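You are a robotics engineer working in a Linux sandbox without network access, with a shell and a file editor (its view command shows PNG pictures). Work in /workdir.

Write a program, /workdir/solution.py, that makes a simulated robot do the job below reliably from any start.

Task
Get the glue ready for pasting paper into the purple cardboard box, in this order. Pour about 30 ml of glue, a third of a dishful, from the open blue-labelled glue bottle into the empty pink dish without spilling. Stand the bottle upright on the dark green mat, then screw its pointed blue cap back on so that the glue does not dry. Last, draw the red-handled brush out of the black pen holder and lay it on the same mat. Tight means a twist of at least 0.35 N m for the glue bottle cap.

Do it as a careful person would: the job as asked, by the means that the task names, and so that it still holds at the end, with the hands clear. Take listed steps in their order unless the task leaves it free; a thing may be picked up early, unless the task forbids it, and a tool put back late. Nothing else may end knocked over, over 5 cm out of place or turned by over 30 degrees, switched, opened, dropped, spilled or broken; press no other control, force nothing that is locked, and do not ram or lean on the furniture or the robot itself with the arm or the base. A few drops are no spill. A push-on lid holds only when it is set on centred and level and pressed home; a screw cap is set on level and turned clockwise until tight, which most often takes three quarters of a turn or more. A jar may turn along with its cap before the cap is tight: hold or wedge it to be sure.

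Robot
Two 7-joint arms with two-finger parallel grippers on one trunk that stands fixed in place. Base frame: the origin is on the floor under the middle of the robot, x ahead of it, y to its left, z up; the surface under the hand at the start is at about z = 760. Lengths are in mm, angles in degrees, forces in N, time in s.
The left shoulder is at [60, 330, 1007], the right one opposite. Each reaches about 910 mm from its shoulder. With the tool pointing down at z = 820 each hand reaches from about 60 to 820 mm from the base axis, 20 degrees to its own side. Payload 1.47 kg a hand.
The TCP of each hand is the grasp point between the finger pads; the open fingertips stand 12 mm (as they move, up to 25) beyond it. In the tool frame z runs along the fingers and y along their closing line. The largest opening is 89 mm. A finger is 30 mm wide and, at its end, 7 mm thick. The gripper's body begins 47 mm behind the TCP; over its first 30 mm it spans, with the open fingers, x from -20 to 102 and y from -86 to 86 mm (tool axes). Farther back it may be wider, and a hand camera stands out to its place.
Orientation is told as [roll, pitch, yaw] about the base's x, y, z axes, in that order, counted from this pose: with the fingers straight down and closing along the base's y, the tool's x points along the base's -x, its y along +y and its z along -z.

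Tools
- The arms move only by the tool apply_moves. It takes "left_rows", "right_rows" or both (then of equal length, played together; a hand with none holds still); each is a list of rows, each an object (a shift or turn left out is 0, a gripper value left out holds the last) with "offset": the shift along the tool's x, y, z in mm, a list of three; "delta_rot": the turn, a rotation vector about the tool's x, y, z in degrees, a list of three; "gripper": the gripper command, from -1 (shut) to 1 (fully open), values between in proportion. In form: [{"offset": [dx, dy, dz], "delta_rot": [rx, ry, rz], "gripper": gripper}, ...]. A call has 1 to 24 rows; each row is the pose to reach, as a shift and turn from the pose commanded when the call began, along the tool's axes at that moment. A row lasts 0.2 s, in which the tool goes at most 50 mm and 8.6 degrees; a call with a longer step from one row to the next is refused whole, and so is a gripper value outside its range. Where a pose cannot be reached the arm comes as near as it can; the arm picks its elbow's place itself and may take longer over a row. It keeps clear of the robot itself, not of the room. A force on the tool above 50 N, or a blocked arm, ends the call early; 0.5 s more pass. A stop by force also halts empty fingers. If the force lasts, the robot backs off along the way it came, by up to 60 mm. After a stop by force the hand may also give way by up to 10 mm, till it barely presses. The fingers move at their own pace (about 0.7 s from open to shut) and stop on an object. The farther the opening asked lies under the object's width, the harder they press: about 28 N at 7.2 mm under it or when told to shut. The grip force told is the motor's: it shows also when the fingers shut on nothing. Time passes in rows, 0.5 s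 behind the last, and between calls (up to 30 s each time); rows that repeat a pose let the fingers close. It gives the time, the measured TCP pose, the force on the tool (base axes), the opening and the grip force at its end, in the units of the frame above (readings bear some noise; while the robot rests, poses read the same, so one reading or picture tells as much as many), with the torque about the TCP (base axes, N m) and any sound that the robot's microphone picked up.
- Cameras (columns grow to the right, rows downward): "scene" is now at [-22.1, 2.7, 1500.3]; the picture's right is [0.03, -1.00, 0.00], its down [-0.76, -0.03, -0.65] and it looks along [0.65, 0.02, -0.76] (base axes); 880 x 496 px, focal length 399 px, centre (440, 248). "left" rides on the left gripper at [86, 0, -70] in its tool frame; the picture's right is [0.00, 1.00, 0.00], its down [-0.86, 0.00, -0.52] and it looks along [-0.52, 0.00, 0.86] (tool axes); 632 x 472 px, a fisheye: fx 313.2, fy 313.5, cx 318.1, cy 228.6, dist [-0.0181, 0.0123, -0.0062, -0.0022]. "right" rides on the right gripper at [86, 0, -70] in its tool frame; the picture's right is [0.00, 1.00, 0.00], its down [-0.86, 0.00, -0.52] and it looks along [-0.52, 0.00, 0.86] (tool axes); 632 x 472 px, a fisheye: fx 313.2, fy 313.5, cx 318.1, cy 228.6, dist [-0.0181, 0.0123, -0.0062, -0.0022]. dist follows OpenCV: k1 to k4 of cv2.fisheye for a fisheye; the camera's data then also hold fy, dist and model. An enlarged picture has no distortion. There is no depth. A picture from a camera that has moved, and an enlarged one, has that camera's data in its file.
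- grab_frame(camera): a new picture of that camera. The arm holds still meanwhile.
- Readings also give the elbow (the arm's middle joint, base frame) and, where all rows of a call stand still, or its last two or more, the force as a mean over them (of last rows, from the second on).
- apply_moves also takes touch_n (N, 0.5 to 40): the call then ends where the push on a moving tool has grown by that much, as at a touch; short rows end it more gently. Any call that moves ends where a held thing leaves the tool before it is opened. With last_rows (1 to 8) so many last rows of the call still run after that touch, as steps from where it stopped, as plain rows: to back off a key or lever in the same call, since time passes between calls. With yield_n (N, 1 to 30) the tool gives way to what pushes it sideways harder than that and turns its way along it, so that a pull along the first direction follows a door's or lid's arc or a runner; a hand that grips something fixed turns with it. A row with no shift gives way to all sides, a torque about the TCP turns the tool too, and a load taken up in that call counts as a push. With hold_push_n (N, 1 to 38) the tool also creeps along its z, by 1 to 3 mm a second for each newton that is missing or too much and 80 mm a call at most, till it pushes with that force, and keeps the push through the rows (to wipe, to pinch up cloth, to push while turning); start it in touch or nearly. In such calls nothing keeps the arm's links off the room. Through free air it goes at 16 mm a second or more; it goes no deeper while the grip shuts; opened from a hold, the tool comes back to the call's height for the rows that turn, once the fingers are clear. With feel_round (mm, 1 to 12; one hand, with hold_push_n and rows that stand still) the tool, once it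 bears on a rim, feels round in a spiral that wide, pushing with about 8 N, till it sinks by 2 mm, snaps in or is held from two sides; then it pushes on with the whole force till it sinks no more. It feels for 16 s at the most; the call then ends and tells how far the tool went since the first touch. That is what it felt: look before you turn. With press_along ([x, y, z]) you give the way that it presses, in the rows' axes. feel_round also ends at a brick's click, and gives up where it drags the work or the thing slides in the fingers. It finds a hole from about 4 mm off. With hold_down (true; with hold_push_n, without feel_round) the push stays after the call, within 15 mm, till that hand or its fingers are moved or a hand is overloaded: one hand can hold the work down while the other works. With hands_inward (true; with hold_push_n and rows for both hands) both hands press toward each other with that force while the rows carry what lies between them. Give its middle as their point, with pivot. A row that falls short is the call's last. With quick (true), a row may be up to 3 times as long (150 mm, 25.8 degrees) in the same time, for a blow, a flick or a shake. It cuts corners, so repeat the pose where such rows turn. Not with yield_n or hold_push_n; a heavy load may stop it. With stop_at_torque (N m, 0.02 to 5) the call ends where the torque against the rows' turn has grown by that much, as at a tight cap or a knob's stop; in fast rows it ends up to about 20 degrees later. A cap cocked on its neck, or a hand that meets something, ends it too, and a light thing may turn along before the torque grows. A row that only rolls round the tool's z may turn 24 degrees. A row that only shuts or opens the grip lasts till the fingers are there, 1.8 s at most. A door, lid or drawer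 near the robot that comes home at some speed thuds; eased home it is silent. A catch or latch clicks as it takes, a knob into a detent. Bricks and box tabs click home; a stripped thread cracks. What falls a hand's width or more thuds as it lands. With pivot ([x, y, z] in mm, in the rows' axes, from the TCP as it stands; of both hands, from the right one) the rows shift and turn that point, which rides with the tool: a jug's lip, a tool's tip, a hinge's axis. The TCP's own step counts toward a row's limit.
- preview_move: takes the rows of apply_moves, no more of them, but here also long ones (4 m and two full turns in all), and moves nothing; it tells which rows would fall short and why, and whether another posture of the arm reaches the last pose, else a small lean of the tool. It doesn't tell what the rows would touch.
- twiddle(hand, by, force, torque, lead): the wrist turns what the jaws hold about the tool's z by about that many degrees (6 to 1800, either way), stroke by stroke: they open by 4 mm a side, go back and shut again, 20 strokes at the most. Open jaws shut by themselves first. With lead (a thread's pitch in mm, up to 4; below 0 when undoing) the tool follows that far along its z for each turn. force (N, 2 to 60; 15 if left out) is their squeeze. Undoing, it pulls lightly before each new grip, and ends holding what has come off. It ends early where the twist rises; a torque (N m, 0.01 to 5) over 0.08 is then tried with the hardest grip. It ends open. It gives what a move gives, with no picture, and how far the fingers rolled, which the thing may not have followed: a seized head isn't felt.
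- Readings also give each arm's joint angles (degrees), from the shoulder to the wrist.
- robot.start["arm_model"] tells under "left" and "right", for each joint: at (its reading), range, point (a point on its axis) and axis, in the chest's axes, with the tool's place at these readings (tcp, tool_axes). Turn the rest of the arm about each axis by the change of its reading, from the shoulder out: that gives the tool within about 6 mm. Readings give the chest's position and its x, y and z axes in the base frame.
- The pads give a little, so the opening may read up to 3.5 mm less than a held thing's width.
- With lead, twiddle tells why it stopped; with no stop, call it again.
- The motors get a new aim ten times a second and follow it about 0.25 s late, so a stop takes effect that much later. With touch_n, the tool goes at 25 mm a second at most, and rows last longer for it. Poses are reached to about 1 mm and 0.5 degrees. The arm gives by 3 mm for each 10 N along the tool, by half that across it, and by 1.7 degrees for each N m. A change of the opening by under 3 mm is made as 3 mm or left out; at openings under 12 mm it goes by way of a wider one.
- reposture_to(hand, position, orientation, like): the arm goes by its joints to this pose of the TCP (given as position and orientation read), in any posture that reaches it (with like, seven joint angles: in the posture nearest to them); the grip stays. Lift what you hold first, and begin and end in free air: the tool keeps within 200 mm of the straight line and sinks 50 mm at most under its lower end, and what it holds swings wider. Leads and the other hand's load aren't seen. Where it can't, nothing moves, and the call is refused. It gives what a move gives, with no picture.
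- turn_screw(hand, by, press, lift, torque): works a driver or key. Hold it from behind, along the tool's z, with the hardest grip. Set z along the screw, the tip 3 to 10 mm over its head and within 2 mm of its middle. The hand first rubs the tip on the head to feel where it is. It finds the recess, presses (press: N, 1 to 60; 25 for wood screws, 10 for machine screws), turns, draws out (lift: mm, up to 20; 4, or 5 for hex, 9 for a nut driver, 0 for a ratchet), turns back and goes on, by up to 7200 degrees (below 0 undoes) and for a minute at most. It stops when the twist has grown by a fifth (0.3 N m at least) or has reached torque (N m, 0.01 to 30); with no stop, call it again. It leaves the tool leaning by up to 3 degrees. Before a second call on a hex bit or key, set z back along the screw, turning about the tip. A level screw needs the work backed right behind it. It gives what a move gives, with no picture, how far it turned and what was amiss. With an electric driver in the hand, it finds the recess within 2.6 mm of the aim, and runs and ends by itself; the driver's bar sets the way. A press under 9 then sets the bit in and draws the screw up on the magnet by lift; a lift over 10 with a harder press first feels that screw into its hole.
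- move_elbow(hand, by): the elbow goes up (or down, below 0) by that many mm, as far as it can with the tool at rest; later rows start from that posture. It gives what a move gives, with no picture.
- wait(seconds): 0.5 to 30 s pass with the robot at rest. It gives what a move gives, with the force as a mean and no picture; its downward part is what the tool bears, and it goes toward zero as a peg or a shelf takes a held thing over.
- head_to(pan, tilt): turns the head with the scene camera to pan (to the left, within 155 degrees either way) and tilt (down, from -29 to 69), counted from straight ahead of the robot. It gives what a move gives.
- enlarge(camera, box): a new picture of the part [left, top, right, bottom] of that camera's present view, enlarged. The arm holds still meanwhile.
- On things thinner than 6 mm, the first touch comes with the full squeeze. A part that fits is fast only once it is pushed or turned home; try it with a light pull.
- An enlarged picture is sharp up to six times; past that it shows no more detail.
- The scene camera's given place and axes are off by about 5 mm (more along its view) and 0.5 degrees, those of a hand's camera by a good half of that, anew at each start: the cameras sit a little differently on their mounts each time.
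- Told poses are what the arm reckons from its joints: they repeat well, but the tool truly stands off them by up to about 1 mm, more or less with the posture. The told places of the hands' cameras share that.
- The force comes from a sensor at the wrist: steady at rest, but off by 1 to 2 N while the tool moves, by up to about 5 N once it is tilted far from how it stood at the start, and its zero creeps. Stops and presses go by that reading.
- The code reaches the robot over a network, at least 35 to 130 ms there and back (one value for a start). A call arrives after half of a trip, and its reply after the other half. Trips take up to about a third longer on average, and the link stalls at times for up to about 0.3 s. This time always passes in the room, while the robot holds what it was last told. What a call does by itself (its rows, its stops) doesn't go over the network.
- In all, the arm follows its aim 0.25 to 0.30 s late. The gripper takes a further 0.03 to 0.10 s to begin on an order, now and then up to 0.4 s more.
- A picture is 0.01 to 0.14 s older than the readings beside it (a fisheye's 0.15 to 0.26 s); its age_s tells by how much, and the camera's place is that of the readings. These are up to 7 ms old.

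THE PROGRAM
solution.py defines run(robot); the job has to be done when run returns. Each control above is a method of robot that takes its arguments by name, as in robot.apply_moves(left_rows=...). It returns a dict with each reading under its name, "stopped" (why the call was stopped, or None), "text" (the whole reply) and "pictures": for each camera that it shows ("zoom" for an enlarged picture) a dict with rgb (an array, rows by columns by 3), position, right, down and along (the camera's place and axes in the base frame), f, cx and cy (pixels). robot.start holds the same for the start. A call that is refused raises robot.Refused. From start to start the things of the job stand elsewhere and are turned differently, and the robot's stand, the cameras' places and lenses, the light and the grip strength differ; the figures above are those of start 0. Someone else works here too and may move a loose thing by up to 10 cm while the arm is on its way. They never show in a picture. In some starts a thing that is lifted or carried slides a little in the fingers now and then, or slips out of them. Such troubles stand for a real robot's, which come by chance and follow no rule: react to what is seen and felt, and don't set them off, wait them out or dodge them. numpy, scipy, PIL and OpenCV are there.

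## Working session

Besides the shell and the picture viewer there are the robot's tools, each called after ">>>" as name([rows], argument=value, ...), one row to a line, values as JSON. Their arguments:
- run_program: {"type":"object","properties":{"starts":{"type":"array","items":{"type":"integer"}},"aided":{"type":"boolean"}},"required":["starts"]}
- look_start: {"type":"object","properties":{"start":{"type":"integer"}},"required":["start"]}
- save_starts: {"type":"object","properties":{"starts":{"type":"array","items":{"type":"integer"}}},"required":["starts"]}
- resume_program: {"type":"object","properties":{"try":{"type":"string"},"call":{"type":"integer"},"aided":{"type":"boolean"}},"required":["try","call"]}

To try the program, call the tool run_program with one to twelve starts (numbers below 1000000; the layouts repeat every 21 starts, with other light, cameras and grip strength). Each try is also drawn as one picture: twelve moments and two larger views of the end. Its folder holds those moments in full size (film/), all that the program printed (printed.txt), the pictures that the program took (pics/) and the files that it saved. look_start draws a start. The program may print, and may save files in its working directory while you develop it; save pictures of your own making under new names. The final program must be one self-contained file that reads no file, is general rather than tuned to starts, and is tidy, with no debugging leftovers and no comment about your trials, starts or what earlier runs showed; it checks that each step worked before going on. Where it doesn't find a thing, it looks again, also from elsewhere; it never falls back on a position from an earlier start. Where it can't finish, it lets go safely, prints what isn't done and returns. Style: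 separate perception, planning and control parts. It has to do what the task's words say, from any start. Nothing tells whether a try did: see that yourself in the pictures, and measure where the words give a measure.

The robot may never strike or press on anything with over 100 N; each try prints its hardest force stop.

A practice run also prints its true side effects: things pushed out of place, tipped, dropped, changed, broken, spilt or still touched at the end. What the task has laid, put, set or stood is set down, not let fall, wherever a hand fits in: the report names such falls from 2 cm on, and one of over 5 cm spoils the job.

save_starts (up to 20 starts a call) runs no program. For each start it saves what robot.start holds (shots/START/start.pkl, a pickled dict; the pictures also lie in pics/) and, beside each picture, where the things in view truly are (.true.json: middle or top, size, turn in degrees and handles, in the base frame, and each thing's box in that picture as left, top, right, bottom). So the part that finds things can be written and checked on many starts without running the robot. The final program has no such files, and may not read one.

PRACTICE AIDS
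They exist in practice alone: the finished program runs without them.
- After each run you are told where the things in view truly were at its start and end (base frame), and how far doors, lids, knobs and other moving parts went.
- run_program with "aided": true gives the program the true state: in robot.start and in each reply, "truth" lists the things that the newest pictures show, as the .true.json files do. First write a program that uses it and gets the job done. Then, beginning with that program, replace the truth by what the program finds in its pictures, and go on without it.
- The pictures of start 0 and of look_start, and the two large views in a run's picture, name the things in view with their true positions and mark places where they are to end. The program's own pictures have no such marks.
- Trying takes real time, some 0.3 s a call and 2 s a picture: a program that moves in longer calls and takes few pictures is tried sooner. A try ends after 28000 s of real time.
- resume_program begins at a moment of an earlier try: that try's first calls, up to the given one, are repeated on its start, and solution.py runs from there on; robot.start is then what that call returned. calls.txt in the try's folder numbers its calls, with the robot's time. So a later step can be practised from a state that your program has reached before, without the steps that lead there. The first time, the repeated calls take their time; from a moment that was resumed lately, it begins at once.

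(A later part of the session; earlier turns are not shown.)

View /workdir/runs/018_start54/film.png

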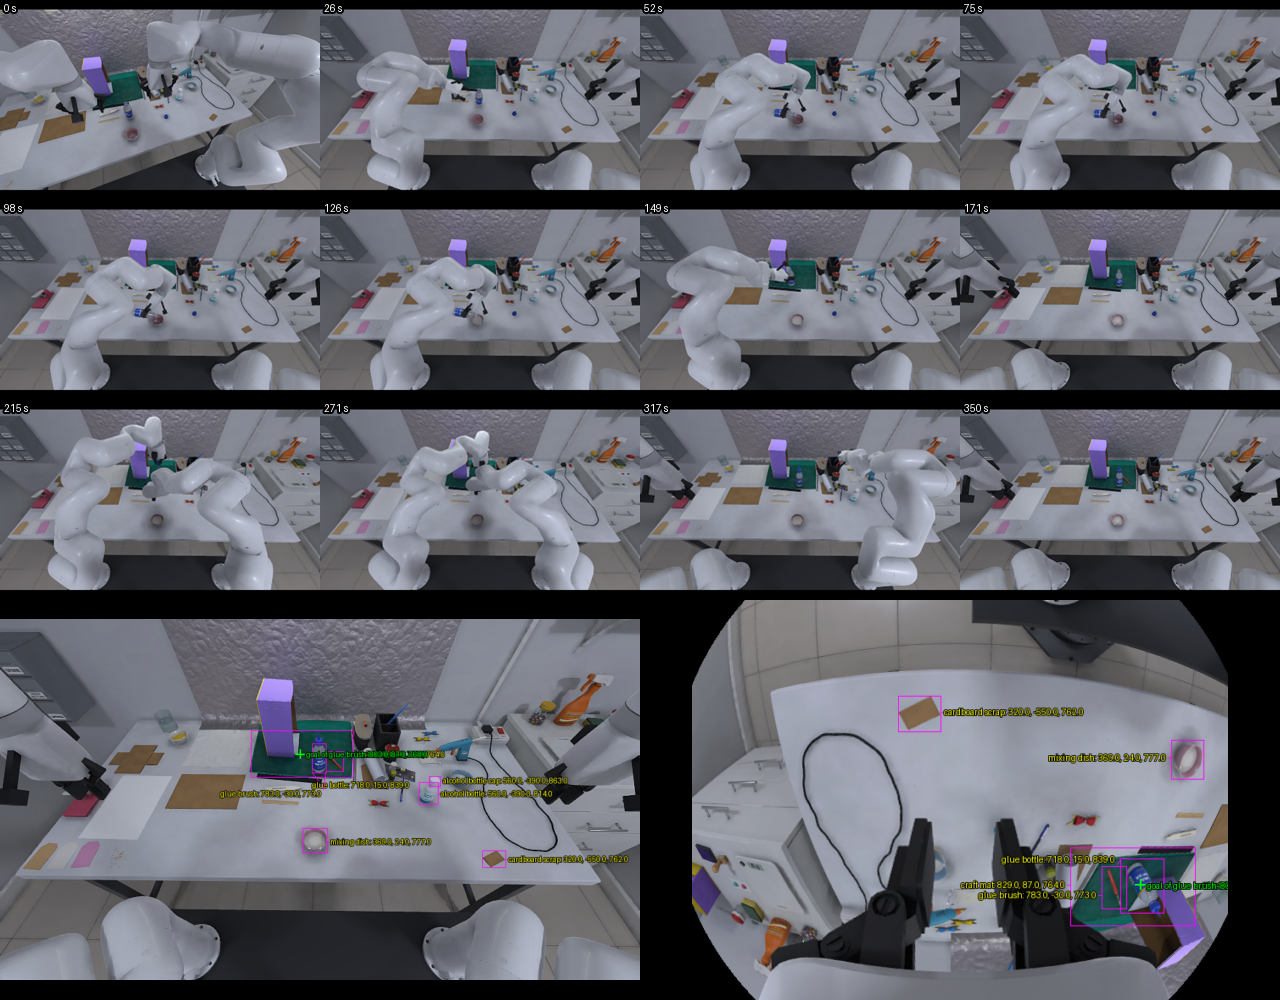

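```bash
cd /workdir && wc -l parts/* && cat dev/mk.sh && ls runs
```

```text
  123 parts/1_head.py
  386 parts/2_perception.py
  574 parts/3_planning.py
  602 parts/4_control.py
 1685 total
#!/bin/bash
# mk.sh            -> clean program;  mk.sh dev [extra files] -> with logging tail
cd /workdir
if [ "$1" = dev ]; then shift; cat parts/[1234]*.py dev/tail.py "$@" > solution.py; else cat parts/[1234]*.py > solution.py; fi
python3 -m py_compile solution.py && wc -l solution.py
003_start0
004_start0
005_start0
006_start0
007_start0
008_start0
009_start0
010_start0
011_start0
012_start0
012_start1
012_start10
012_start11
012_start2
012_start3
012_start4
012_start5
012_start6
012_start7
012_start8
012_start9
013_start12
013_start13
013_start14
013_start15
013_start16
013_start17
013_start18
013_start19
013_start20
014_start0
015_start1
015_start10
015_start11
015_start12
015_start2
015_start3
015_start4
015_start5
015_start6
015_start7
015_start8
015_start9
016_start1
016_start11
016_start2
016_start4
016_start5
016_start6
016_start8
016_start9
017_start3
017_start5
017_start7
018_start54
018_start55
018_start56
018_start57
018_start58
018_start59
018_start60
018_start61
018_start62
018_start63
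018_start64
018_start65
```

```bash
cd /workdir && cat parts/1_head.py parts/2_perception.py
```

```text
"""Pour glue into the dish, stand and cap the bottle on the mat, and lay the brush beside it.

Lengths are in mm, angles in degrees, and poses are 4 x 4 matrices in the robot's base frame.
The file has four parts: geometry, perception, planning and control.
"""
import itertools
from collections import namedtuple
from contextlib import closing

import cv2
import numpy as np
from scipy.spatial.transform import Rotation

TABLE = 760.0
MAT_TOP = 765.0
MAT_DEPTH = 300.0
MAT_WIDTH = 440.0
BOTTLE_HEIGHT = 148.0
BOTTLE_RADIUS = 26.0
NECK_RADIUS = 11.0
CAP_HEIGHT = 42.0
CAP_RADIUS = 14.0
SKIRT_MIDDLE = 8.0      # of the cap's ribbed part, from its foot
DISH_HEIGHT = 35.0
DISH_RADIUS = 40.0
BRUSH_LENGTH = 198.0


class Trouble(Exception):
    """A step did not work out; the message says how."""


# ======================================================================== geometry

X, Y, Z = np.eye(3)
TOOL_DOWN = np.diag([-1.0, 1.0, -1.0, 1.0])


def unit(vector):
    vector = np.asarray(vector, float)
    return vector / np.linalg.norm(vector, axis=-1, keepdims=True)


def shift(offset):
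    pose = np.eye(4)
    pose[:3, 3] = offset
    return pose


def turn(axis, degrees):
    pose = np.eye(4)
    pose[:3, :3] = Rotation.from_rotvec(unit(axis) * degrees, degrees=True).as_matrix()
    return pose


def turn_about(point, axis, degrees):
    return shift(point) @ turn(axis, degrees) @ shift(-np.asarray(point))


def frame_along(origin, axis):
    """A pose at origin whose z is axis, reached from the upright by the shortest turn."""
    hinge = np.cross(Z, axis)
    if np.linalg.norm(hinge) < 1e-9:
        hinge = X
    return shift(origin) @ turn(hinge, angle_between(Z, axis))


def place(pose, points):
    """Points given in a pose's own frame, told in the outer frame."""
    return np.asarray(points) @ pose[:3, :3].T + pose[:3, 3]


def angle_between(a, b):
    return float(np.degrees(np.arccos(np.clip(unit(a) @ unit(b), -1, 1))))


def azimuth(vector):
    return float(np.degrees(np.arctan2(vector[1], vector[0])))


def apart(a, b):
    """Distance of two points as seen from above."""
    return float(np.hypot(a[0] - b[0], a[1] - b[1]))


def pose_from_reading(position, orientation):
    pose = shift(position)
    pose[:3, :3] = Rotation.from_euler('xyz', orientation, degrees=True).as_matrix()
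    return pose @ TOOL_DOWN


def orientation_reading(pose):
    return Rotation.from_matrix((pose @ TOOL_DOWN)[:3, :3]).as_euler('xyz', degrees=True).tolist()


def turn_between(start, end):
    """The rotation vector, in the outer frame, that turns start into end."""
    change = end[..., :3, :3] @ np.swapaxes(start[..., :3, :3], -1, -2)
    return Rotation.from_matrix(change).as_rotvec(degrees=True)


def blend(start, end, part):
    """The pose (or poses) a part of the way from start to end, going straight and turning evenly."""
    pose = start + part * (end - start)
    spin = Rotation.from_rotvec(part * turn_between(start, end), degrees=True)
    pose[..., :3, :3] = spin.as_matrix() @ start[..., :3, :3]
    return pose


def steps_between(start, end, step, step_angle):
    length = np.linalg.norm(end[..., :3, 3] - start[..., :3, 3], axis=-1).max()
    angle = np.linalg.norm(turn_between(start, end), axis=-1).max()
    return max(1, int(np.ceil(max(length / step, angle / step_angle))))


def subdivide(start, corners, step, step_angle):
    """The way from start through corners, in steps no longer than step and step_angle."""
    poses = []
    for corner in corners:
        count = steps_between(start, corner, step, step_angle)
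        poses += [blend(start, corner, i / count) for i in range(1, count + 1)]
        start = corner
    return poses


# ====================================================================== perception

# Colours as ranges of log(red / green) and log(blue / green), after white balance.
COLOURS = {
    'blue': ((-2.0, 0.02), (0.36, 3.0)),
    'pink': ((0.13, 0.60), (-0.10, 0.22)),
    'red': ((0.55, 3.0), (-0.60, 0.40)),
    'green': ((-4.0, -0.42), (-0.50, 0.0)),
    'purple': ((0.08, 0.45), (0.30, 1.0)),
    'teal': ((-1.2, -0.22), (0.02, 0.24)),
}

# Round things as stacked cones (height, radius, height, radius, part). Parts above 0 bear
# the thing's colour, part 0 may or may not, and part -1 does not.
Shape = namedtuple('Shape', 'name colour cones middle size least_score')
BOTTLE = Shape('glue bottle', 'blue', (
    (0, 25, 11, 26, -1), (12, 26, 87, 26, 1), (88, 26, 99, 25.5, -1), (99, 25.5, 126, 11.5, -1),
    (128, 14, 131, 14, 2), (131, 10.5, 148, 10.5, 0)), 50, 52, 0.35)
CAP = Shape('cap', 'blue', (
    (0, 13.9, 15.8, 13.8, 1), (17, 5.5, 41.8, 1.8, 2)), 14, 28, 0.72)
DISH = Shape('dish', 'pink', (
    (0, 30, 33, 39, -1), (34, 40, 35, 40, 1), (35.1, 34, 35.2, 34, 0)), 35, 80, 0.45)
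RING = Shape('neck ring', 'blue', (
    (128.7, 13.7, 130.3, 13.7, 1), (130.4, 11.5, 130.5, 11.5, 0)), 130, 28, 0.35)
CAP_ON = Shape('cap on the bottle', 'blue', (
    (128, 14, 135, 14, 0), (136, 13.9, 151.8, 13.8, 1), (153, 5.5, 177.8, 1.8, 2)), 150, 28, 0.7)
BYSTANDER = Shape('small bottle', 'teal', (
    (6, 23, 34, 23, 1), (36, 23, 80, 23, -1), (80, 23, 110, 15, -1)), 20, 46, 0.1)

CIRCLE = np.array([[np.cos(a), np.sin(a), 0] for a in np.linspace(0, 2 * np.pi, 24, endpoint=False)])
Sighting = namedtuple('Sighting', 'pose score')


def colour_gains(picture):
    """Channel gains that make a picture of the mostly grey room neutral."""
    rgb = picture['rgb'][::4, ::4].reshape(-1, 3).astype(float) + 1
    bright = rgb[rgb.sum(1) > np.median(rgb.sum(1))]
    return 1 / np.median(bright / bright.mean(1, keepdims=True), axis=0)


class View:
    """One picture with the camera that took it."""

    def __init__(self, picture, gains, offset=np.zeros(3)):
        self.offset = offset
        self.axes = np.array([picture['right'], picture['down'], picture['along']], float)
        self.origin = picture['position'] + offset @ self.axes
        self.focal = np.array([picture['f'], picture.get('fy', picture['f'])], float)
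        self.centre = np.array([picture['cx'], picture['cy']], float)
        self.fisheye = picture['dist'] if picture.get('model') == 'fisheye' else None
        self.rgb = cv2.GaussianBlur(picture['rgb'].astype(np.float32), (0, 0), 0.7) * np.float32(gains)
        self.size = np.array(self.rgb.shape[1::-1])
        logs = np.log(self.rgb + 4)
        self.redness = logs[..., 0] - logs[..., 1]
        self.blueness = logs[..., 2] - logs[..., 1]
        self._paints = {}

    def paint(self, colour):
        """How much each pixel has the colour, from 0 to 1."""
        if colour not in self._paints:
            inside = [np.minimum(value - low, high - value)
                      for value, (low, high) in zip((self.redness, self.blueness), COLOURS[colour])]
            lit = np.clip((self.rgb.max(2) - 18) / 10, 0, 1)
            self._paints[colour] = np.clip(0.5 + np.minimum(*inside) / 0.1, 0, 1) * lit
        return self._paints[colour]

    def _bent(self, angle):
        return angle * (1 + sum(k * angle ** (2 * i + 2) for i, k in enumerate(self.fisheye)))

    def project(self, points):
        local = (np.asarray(points, float) - self.origin) @ self.axes.T
        if self.fisheye is None:
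            flat = local[..., :2] / np.maximum(local[..., 2:], 1.0)
        else:
            radius = np.linalg.norm(local[..., :2], axis=-1, keepdims=True) + 1e-9
            angle = np.minimum(np.arctan2(radius, local[..., 2:]), 1.4)
            flat = local[..., :2] / radius * self._bent(angle)
        return flat * self.focal + self.centre - 0.5

    def rays(self, pixels):
        flat = (np.asarray(pixels, float) + 0.5 - self.centre) / self.focal
        if self.fisheye is not None:
            radius = np.linalg.norm(flat, axis=-1, keepdims=True) + 1e-9
            angle = radius
            for _ in range(6):
                angle = angle * radius / self._bent(angle)
            flat = flat / radius * np.tan(np.minimum(angle, 1.5))
        return unit(np.concatenate([flat, np.ones_like(flat[..., :1])], axis=-1) @ self.axes)

    def at_height(self, pixels, height):
        """Where the pixels' rays come down to a height."""
        rays = self.rays(pixels)
        reach = (height - self.origin[2]) / np.minimum(rays[..., 2:], -1e-3)
        return self.origin + reach * rays

    def scale(self, point):
        """Pixels per mm at a point."""
        return self.focal[0] / np.linalg.norm(np.asarray(point) - self.origin)

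    def shows(self, point, margin=0):
        pixel = self.project(point)
        return bool(np.all(pixel >= margin) and np.all(pixel < self.size - margin))

    def box_round(self, point, radius):
        """A square round a point, inside the picture, for an enlargement."""
        half = min(radius * self.scale(point), self.size[1] / 2 - 1)
        middle = np.clip(self.project(point), half, self.size - half - 1)
        return [*(middle - half).tolist(), *(middle + half).tolist()]

    def patches(self, colour, least=6):
        """The pixels of each connected patch of a colour, largest first."""
        mask = cv2.morphologyEx(np.uint8(self.paint(colour) > 0.5), cv2.MORPH_CLOSE, np.ones((3, 3)))
        _, labels, stats, _ = cv2.connectedComponentsWithStats(mask)
        areas = stats[1:, cv2.CC_STAT_AREA]
        return [np.argwhere(labels == i + 1)[:, ::-1] for i in np.argsort(-areas)[:25] if areas[i] >= least]


def likeness(view, shape, pose):
    """How well the shape, drawn at a pose, covers its colour and no more: 1 at best."""
    cones = np.array(shape.cones, float)
    ends = cones[:, :4].reshape(-1, 2, 2, 1, 1)
    outlines = view.project(place(pose, ends[:, :, 0] * Z + ends[:, :, 1] * CIRCLE)).reshape(len(cones), -1, 2)
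    border = max(2.5, 5 * view.scale(pose[:3, 3]))
    low = np.clip(outlines.min((0, 1)) - border, 0, view.size).astype(int)
    high = np.clip(outlines.max((0, 1)) + border + 2, 0, view.size).astype(int)
    if np.any(high - low < 3):
        return -1.0
    fine = max(1, int(160 / max(high - low)))
    paint = view.paint(shape.colour)[low[1]:high[1], low[0]:high[0]]
    paint = cv2.resize(paint, None, fx=fine, fy=fine)
    hulls = [cv2.convexHull(np.int32(((outline - low + 0.5) * fine - 0.5) * 16)) for outline in outlines]
    canvas = np.zeros(paint.shape, np.int8)
    cv2.polylines(canvas, hulls, True, -1, int(2 * border * fine), shift=4)
    eye = (view.origin - pose[:3, 3]) @ pose[:3, 2]
    for i in np.argsort(-np.abs(cones[:, [0, 2]].mean(1) - eye)):
        cv2.fillConvexPoly(canvas, hulls[i], int(cones[i, 4]), shift=4)

    def share(part):
        pixels = paint[canvas == part]
        return float(pixels.mean()) if pixels.size > 5 else 0.0

    return np.mean([share(part) for part in set(cones[:, 4]) if part > 0]) - 1.5 * share(-1)


def climb(score, count, step, finest, span):
    """The count parameters at which score is highest: a grid round zero, then a pattern search."""
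    best = step * np.array(max(itertools.product(range(-span, span + 1), repeat=count),
                               key=lambda node: score(step * np.array(node)) - 1e-3 * np.abs(node).sum()))
    top = score(best)
    moves = [s * e for e in np.eye(count) for s in (1, -1)]
    moves += [s * a + t * b for a, b in itertools.combinations(np.eye(count), 2) for s in (1, -1) for t in (1, -1)]
    for _ in range(60):
        values = [score(best + step * move) for move in moves]
        if max(values) > top + 1e-4:
            best, top = best + step * moves[int(np.argmax(values))], max(values)
        elif step > finest:
            step /= 2
        else:
            break
    return best, top


def fit_standing(view, shape, foot, step=4.0, span=0):
    """The best fit of an upright thing near foot, at foot's height."""
    def posed(offset):
        return shift(foot + np.append(offset, 0))

    offset, score = climb(lambda offset: likeness(view, shape, posed(offset)), 2, step,
                          max(0.15, 0.3 / view.scale(foot)), span)
    return Sighting(posed(offset), score)


def fallen_cap(point, heading, tilt):
    """The pose of a cap that lies with its skirt on a point and its nozzle toward a heading."""
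    height = CAP_RADIUS * np.sin(np.radians(tilt)) - SKIRT_MIDDLE * np.cos(np.radians(tilt))
    return shift(point + height * Z) @ turn(Z, heading) @ turn(Y, tilt) @ shift(-SKIRT_MIDDLE * Z)


def fit_fallen_cap(view, point):
    """The best fit near a point of a cap that lies on its skirt, or on its skirt and its tip."""
    def fit(heading, tilt):
        def posed(change):
            return fallen_cap(point + np.append(change[:2], 0), heading + 3 * change[2], tilt)

        change, score = climb(lambda change: likeness(view, CAP, posed(change)), 3, 4.0, 0.5, 0)
        return Sighting(posed(change), score)

    guesses = sorted(itertools.product(range(0, 360, 20), (90, 115)),
                     key=lambda guess: -likeness(view, CAP, fallen_cap(point, *guess)))
    return max((fit(*guess) for guess in guesses[:4]), key=lambda sighting: sighting.score)


def fit_resting(view, shape, foot):
    """The best fit of a thing on the table: upright or, if it is the cap, perhaps on its side."""
    upright = fit_standing(view, shape, foot)
    if shape is not CAP or upright.score > 0.88:
        return upright
    return max(upright, fit_fallen_cap(view, upright.pose[:3, 3]), key=lambda sighting: sighting.score)


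def fit_held(view, shape, tool, hold):
    """The best fit, in the tool's frame, of a thing that may have slid or swung between the pads."""
    def moved(change):
        return shift(0.4 * change[0] * Y) @ turn(Y, change[1]) @ hold @ shift(change[2] * Z)

    change, score = climb(lambda change: likeness(view, shape, tool @ moved(change)), 3, 4.0, 0.3, 3)
    return Sighting(moved(change), score)


def calibration(views, points):
    """The true place of a point of known height that views put at points, and their camera's offset.

    The offset is how far the camera sits from its told place, along its own axes.
    """
    rows, levels = [0.25 * np.eye(5)[2:]], [np.zeros(3)]
    for view, point in zip(views, points):
        ray = unit(point - view.origin)
        across = np.eye(3) - np.outer(ray, ray)
        rows.append(np.hstack([across[:, :2], -across @ view.axes.T]))
        levels.append(across @ (view.origin - view.offset @ view.axes - point[2] * Z))
    answer = np.linalg.lstsq(np.vstack(rows), np.concatenate(levels), rcond=None)[0]
    return np.append(answer[:2], points[0][2]), answer[2:]


def within_reach(point):
    return 170 < point[0] < 960 and abs(point[1]) < 560


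def candidates(view, shape):
    """Sightings of what might be the thing standing on the table, the likeliest first."""
    sightings = []
    for patch in view.patches(shape.colour):
        seed = view.at_height(patch.mean(0), TABLE + shape.middle)
        area = len(patch) / view.scale(seed) ** 2 / shape.size ** 2
        if within_reach(seed) and 0.08 < area < 8:
            sightings.append(fit_standing(view, shape, np.append(seed[:2], TABLE), shape.size / 12, 4))
    return sorted(sightings, key=lambda sighting: -sighting.score)


def flat_points(view, colour, height):
    """The largest patch of a colour within reach, laid out at a height; it may be empty."""
    for patch in view.patches(colour, least=200):
        points = view.at_height(patch, height)
        if within_reach(points[np.argmin(points[:, 0])]):
            return points
    return np.zeros((0, 3))


def find_mat(view):
    """The pose of the mat's near right corner, with x pointing away from the robot, or None."""
    points = flat_points(view, 'green', MAT_TOP)
    if len(points) == 0:
        return None
    front = points[points[:, 0] < points[:, 0].min() + 220]
    _, sides, heading = cv2.minAreaRect(np.float32(front[:, :2]))
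    if min(sides) < 150:
        return None
    mat = turn(Z, (heading + 45) % 90 - 45)
    low = np.percentile(place(mat.T, front), 0.3, axis=0)
    return mat @ shift([low[0], low[1], MAT_TOP])


def find_mat_edge(view, mat):
    """How far the mat's near edge lies beyond where it was thought to be, or None."""
    pixels = np.argwhere(view.paint('green') > 0.5)[:, ::-1]
    points = place(np.linalg.inv(mat), view.at_height(pixels, MAT_TOP))
    points = points[(np.abs(points[:, 0]) < 50) & (np.abs(points[:, 1] - 150) < 130)]
    if len(points) < 300:
        return None
    edge = float(np.percentile(points[:, 0], 1))
    return edge if abs(edge) < 30 else None


def find_bystanders(view, mat):
    """The feet of small bottles that stand before or beside the mat."""
    feet = [pose[:3, 3] for pose, score in candidates(view, BYSTANDER) if score > BYSTANDER.least_score]
    return [foot for foot in feet if foot[0] < mat[0, 3] - 25 or foot[1] < mat[1, 3]]


def find_box_front(view):
    """The two ends of the foot of the purple box's near face, or None."""
    points = flat_points(view, 'purple', MAT_TOP)
    if len(points) == 0:
        return None
    foot = points[points[:, 0] < points[:, 0].min() + 30]
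    return np.array([[foot[:, 0].min(), y] for y in (foot[:, 1].min(), foot[:, 1].max())])


Stroke = namedtuple('Stroke', 'origin normal ends pixels')
Rod = namedtuple('Rod', 'end direction length')


def red_strokes(view):
    """Thin straight red patches, the longest first: each as its plane of sight and its end rays."""
    strokes = []
    for patch in view.patches('red', least=40):
        rays = view.rays(patch)
        _, spread, (_, along, normal) = np.linalg.svd(rays, full_matrices=False)
        if spread[1] > 4.5 * spread[2]:
            ends = rays[np.argsort(rays @ along)[[0, -1]]]
            strokes.append(Stroke(view.origin, normal, unit(ends - np.outer(ends @ normal, normal)), patch))
    return sorted(strokes, key=lambda stroke: stroke.ends[0] @ stroke.ends[1])


def stroke_near(view, rod):
    """The longest stroke that runs about where a rod is expected, or None."""
    middle = rod.end + rod.length / 2 * rod.direction
    for stroke in red_strokes(view):
        if (angle_between(stroke.ends.sum(0), middle - view.origin) < 20
                and abs(stroke.normal @ rod.direction) < 0.5):
            return stroke
    return None


def rod_between(first, last):
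    return Rod(first, unit(last - first), np.linalg.norm(last - first))


def lies_flat(rod):
    return abs(rod.direction[2]) < 0.5


def rod_in_holder(view, stroke):
    """The red handle from one view, supposing that the brush stands in the pen holder."""
    upper, lower = view.project(view.origin + 100 * stroke.ends[np.argsort(-stroke.ends[:, 2])])
    return rod_between(view.at_height(upper, TABLE + 177), view.at_height(lower, TABLE + 72))


def rod_lying(view, stroke):
    """The red handle from one view, supposing that the brush lies; it is thickest near the bristles."""
    points = view.at_height(stroke.pixels, MAT_TOP + 3)
    bulk = np.average(points, axis=0, weights=np.linalg.norm(points - view.origin, axis=1) ** 3)
    ends = view.at_height(view.project(view.origin + 100 * stroke.ends), MAT_TOP + 3)
    return rod_between(*sorted(ends, key=lambda end: -apart(end, bulk)))


def find_brush(view, mat):
    """The red handle, standing in the holder beside the mat or lying somewhere, or None."""
    for stroke in red_strokes(view):
        standing, lying = rod_in_holder(view, stroke), rod_lying(view, stroke)
        x, y, _ = place(np.linalg.inv(mat), standing.end)
        if 40 < x < 340 and -380 < y < -60 and 90 < standing.length < 145:
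            return standing
        if within_reach(lying.end) and 95 < lying.length < 160:
            return lying
    return None


def rod_from_strokes(strokes, guess):
    """The red handle in space from its strokes in several views, pointing about as guess does."""
    normals = np.array([stroke.normal for stroke in strokes])
    direction = np.linalg.svd(normals)[2][-1]
    direction *= np.sign(direction @ guess.direction)
    levels = [stroke.normal @ stroke.origin for stroke in strokes]
    point = np.linalg.lstsq(np.vstack([normals, direction]), levels + [0], rcond=None)[0]
    spans = [sorted(np.linalg.lstsq(np.column_stack([direction, -ray]), stroke.origin - point, rcond=None)[0][0]
                    for ray in stroke.ends) for stroke in strokes]
    first, last = np.median(spans, axis=0)
    return Rod(point + first * direction, direction, last - first)


def glue_share(view, dish):
    """The share of the dish's mouth that glue covers, seen from above."""
    reach = np.arange(-50, 50.1, 0.25)
    grid = dish + np.dstack([*np.meshgrid(reach, reach), np.full((len(reach),) * 2, DISH_HEIGHT)])
    pixels = np.float32(view.project(grid))
    redness = cv2.GaussianBlur(cv2.remap(view.redness, pixels, None, cv2.INTER_LINEAR), (0, 0), 2)
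    outlines, _ = cv2.findContours(np.uint8(redness > 0.18), cv2.RETR_EXTERNAL, cv2.CHAIN_APPROX_SIMPLE)
    if not outlines:
        return None
    mouth = np.zeros(redness.shape, np.uint8)
    cv2.fillConvexPoly(mouth, cv2.convexHull(max(outlines, key=cv2.contourArea)), 1)
    if not 0.75 < mouth.sum() / 16 / (np.pi * DISH_RADIUS ** 2) < 1.15:
        return None
    inner = cv2.erode(mouth, np.ones((13, 13))) > 0
    return float(np.sum(redness[inner] < 0.15) / mouth.sum())


def glue_in_dish(view, dish):
    """The glue in the dish in ml: it first spreads over the floor, then rises up the sloping wall."""
    share = glue_share(view, dish)
    if share is None:
        raise Trouble('cannot see into the dish')
    return float(np.interp(share, (0.01, 0.45, 0.515, 0.587, 0.7), (0, 12.5, 16.5, 30, 57)))
```

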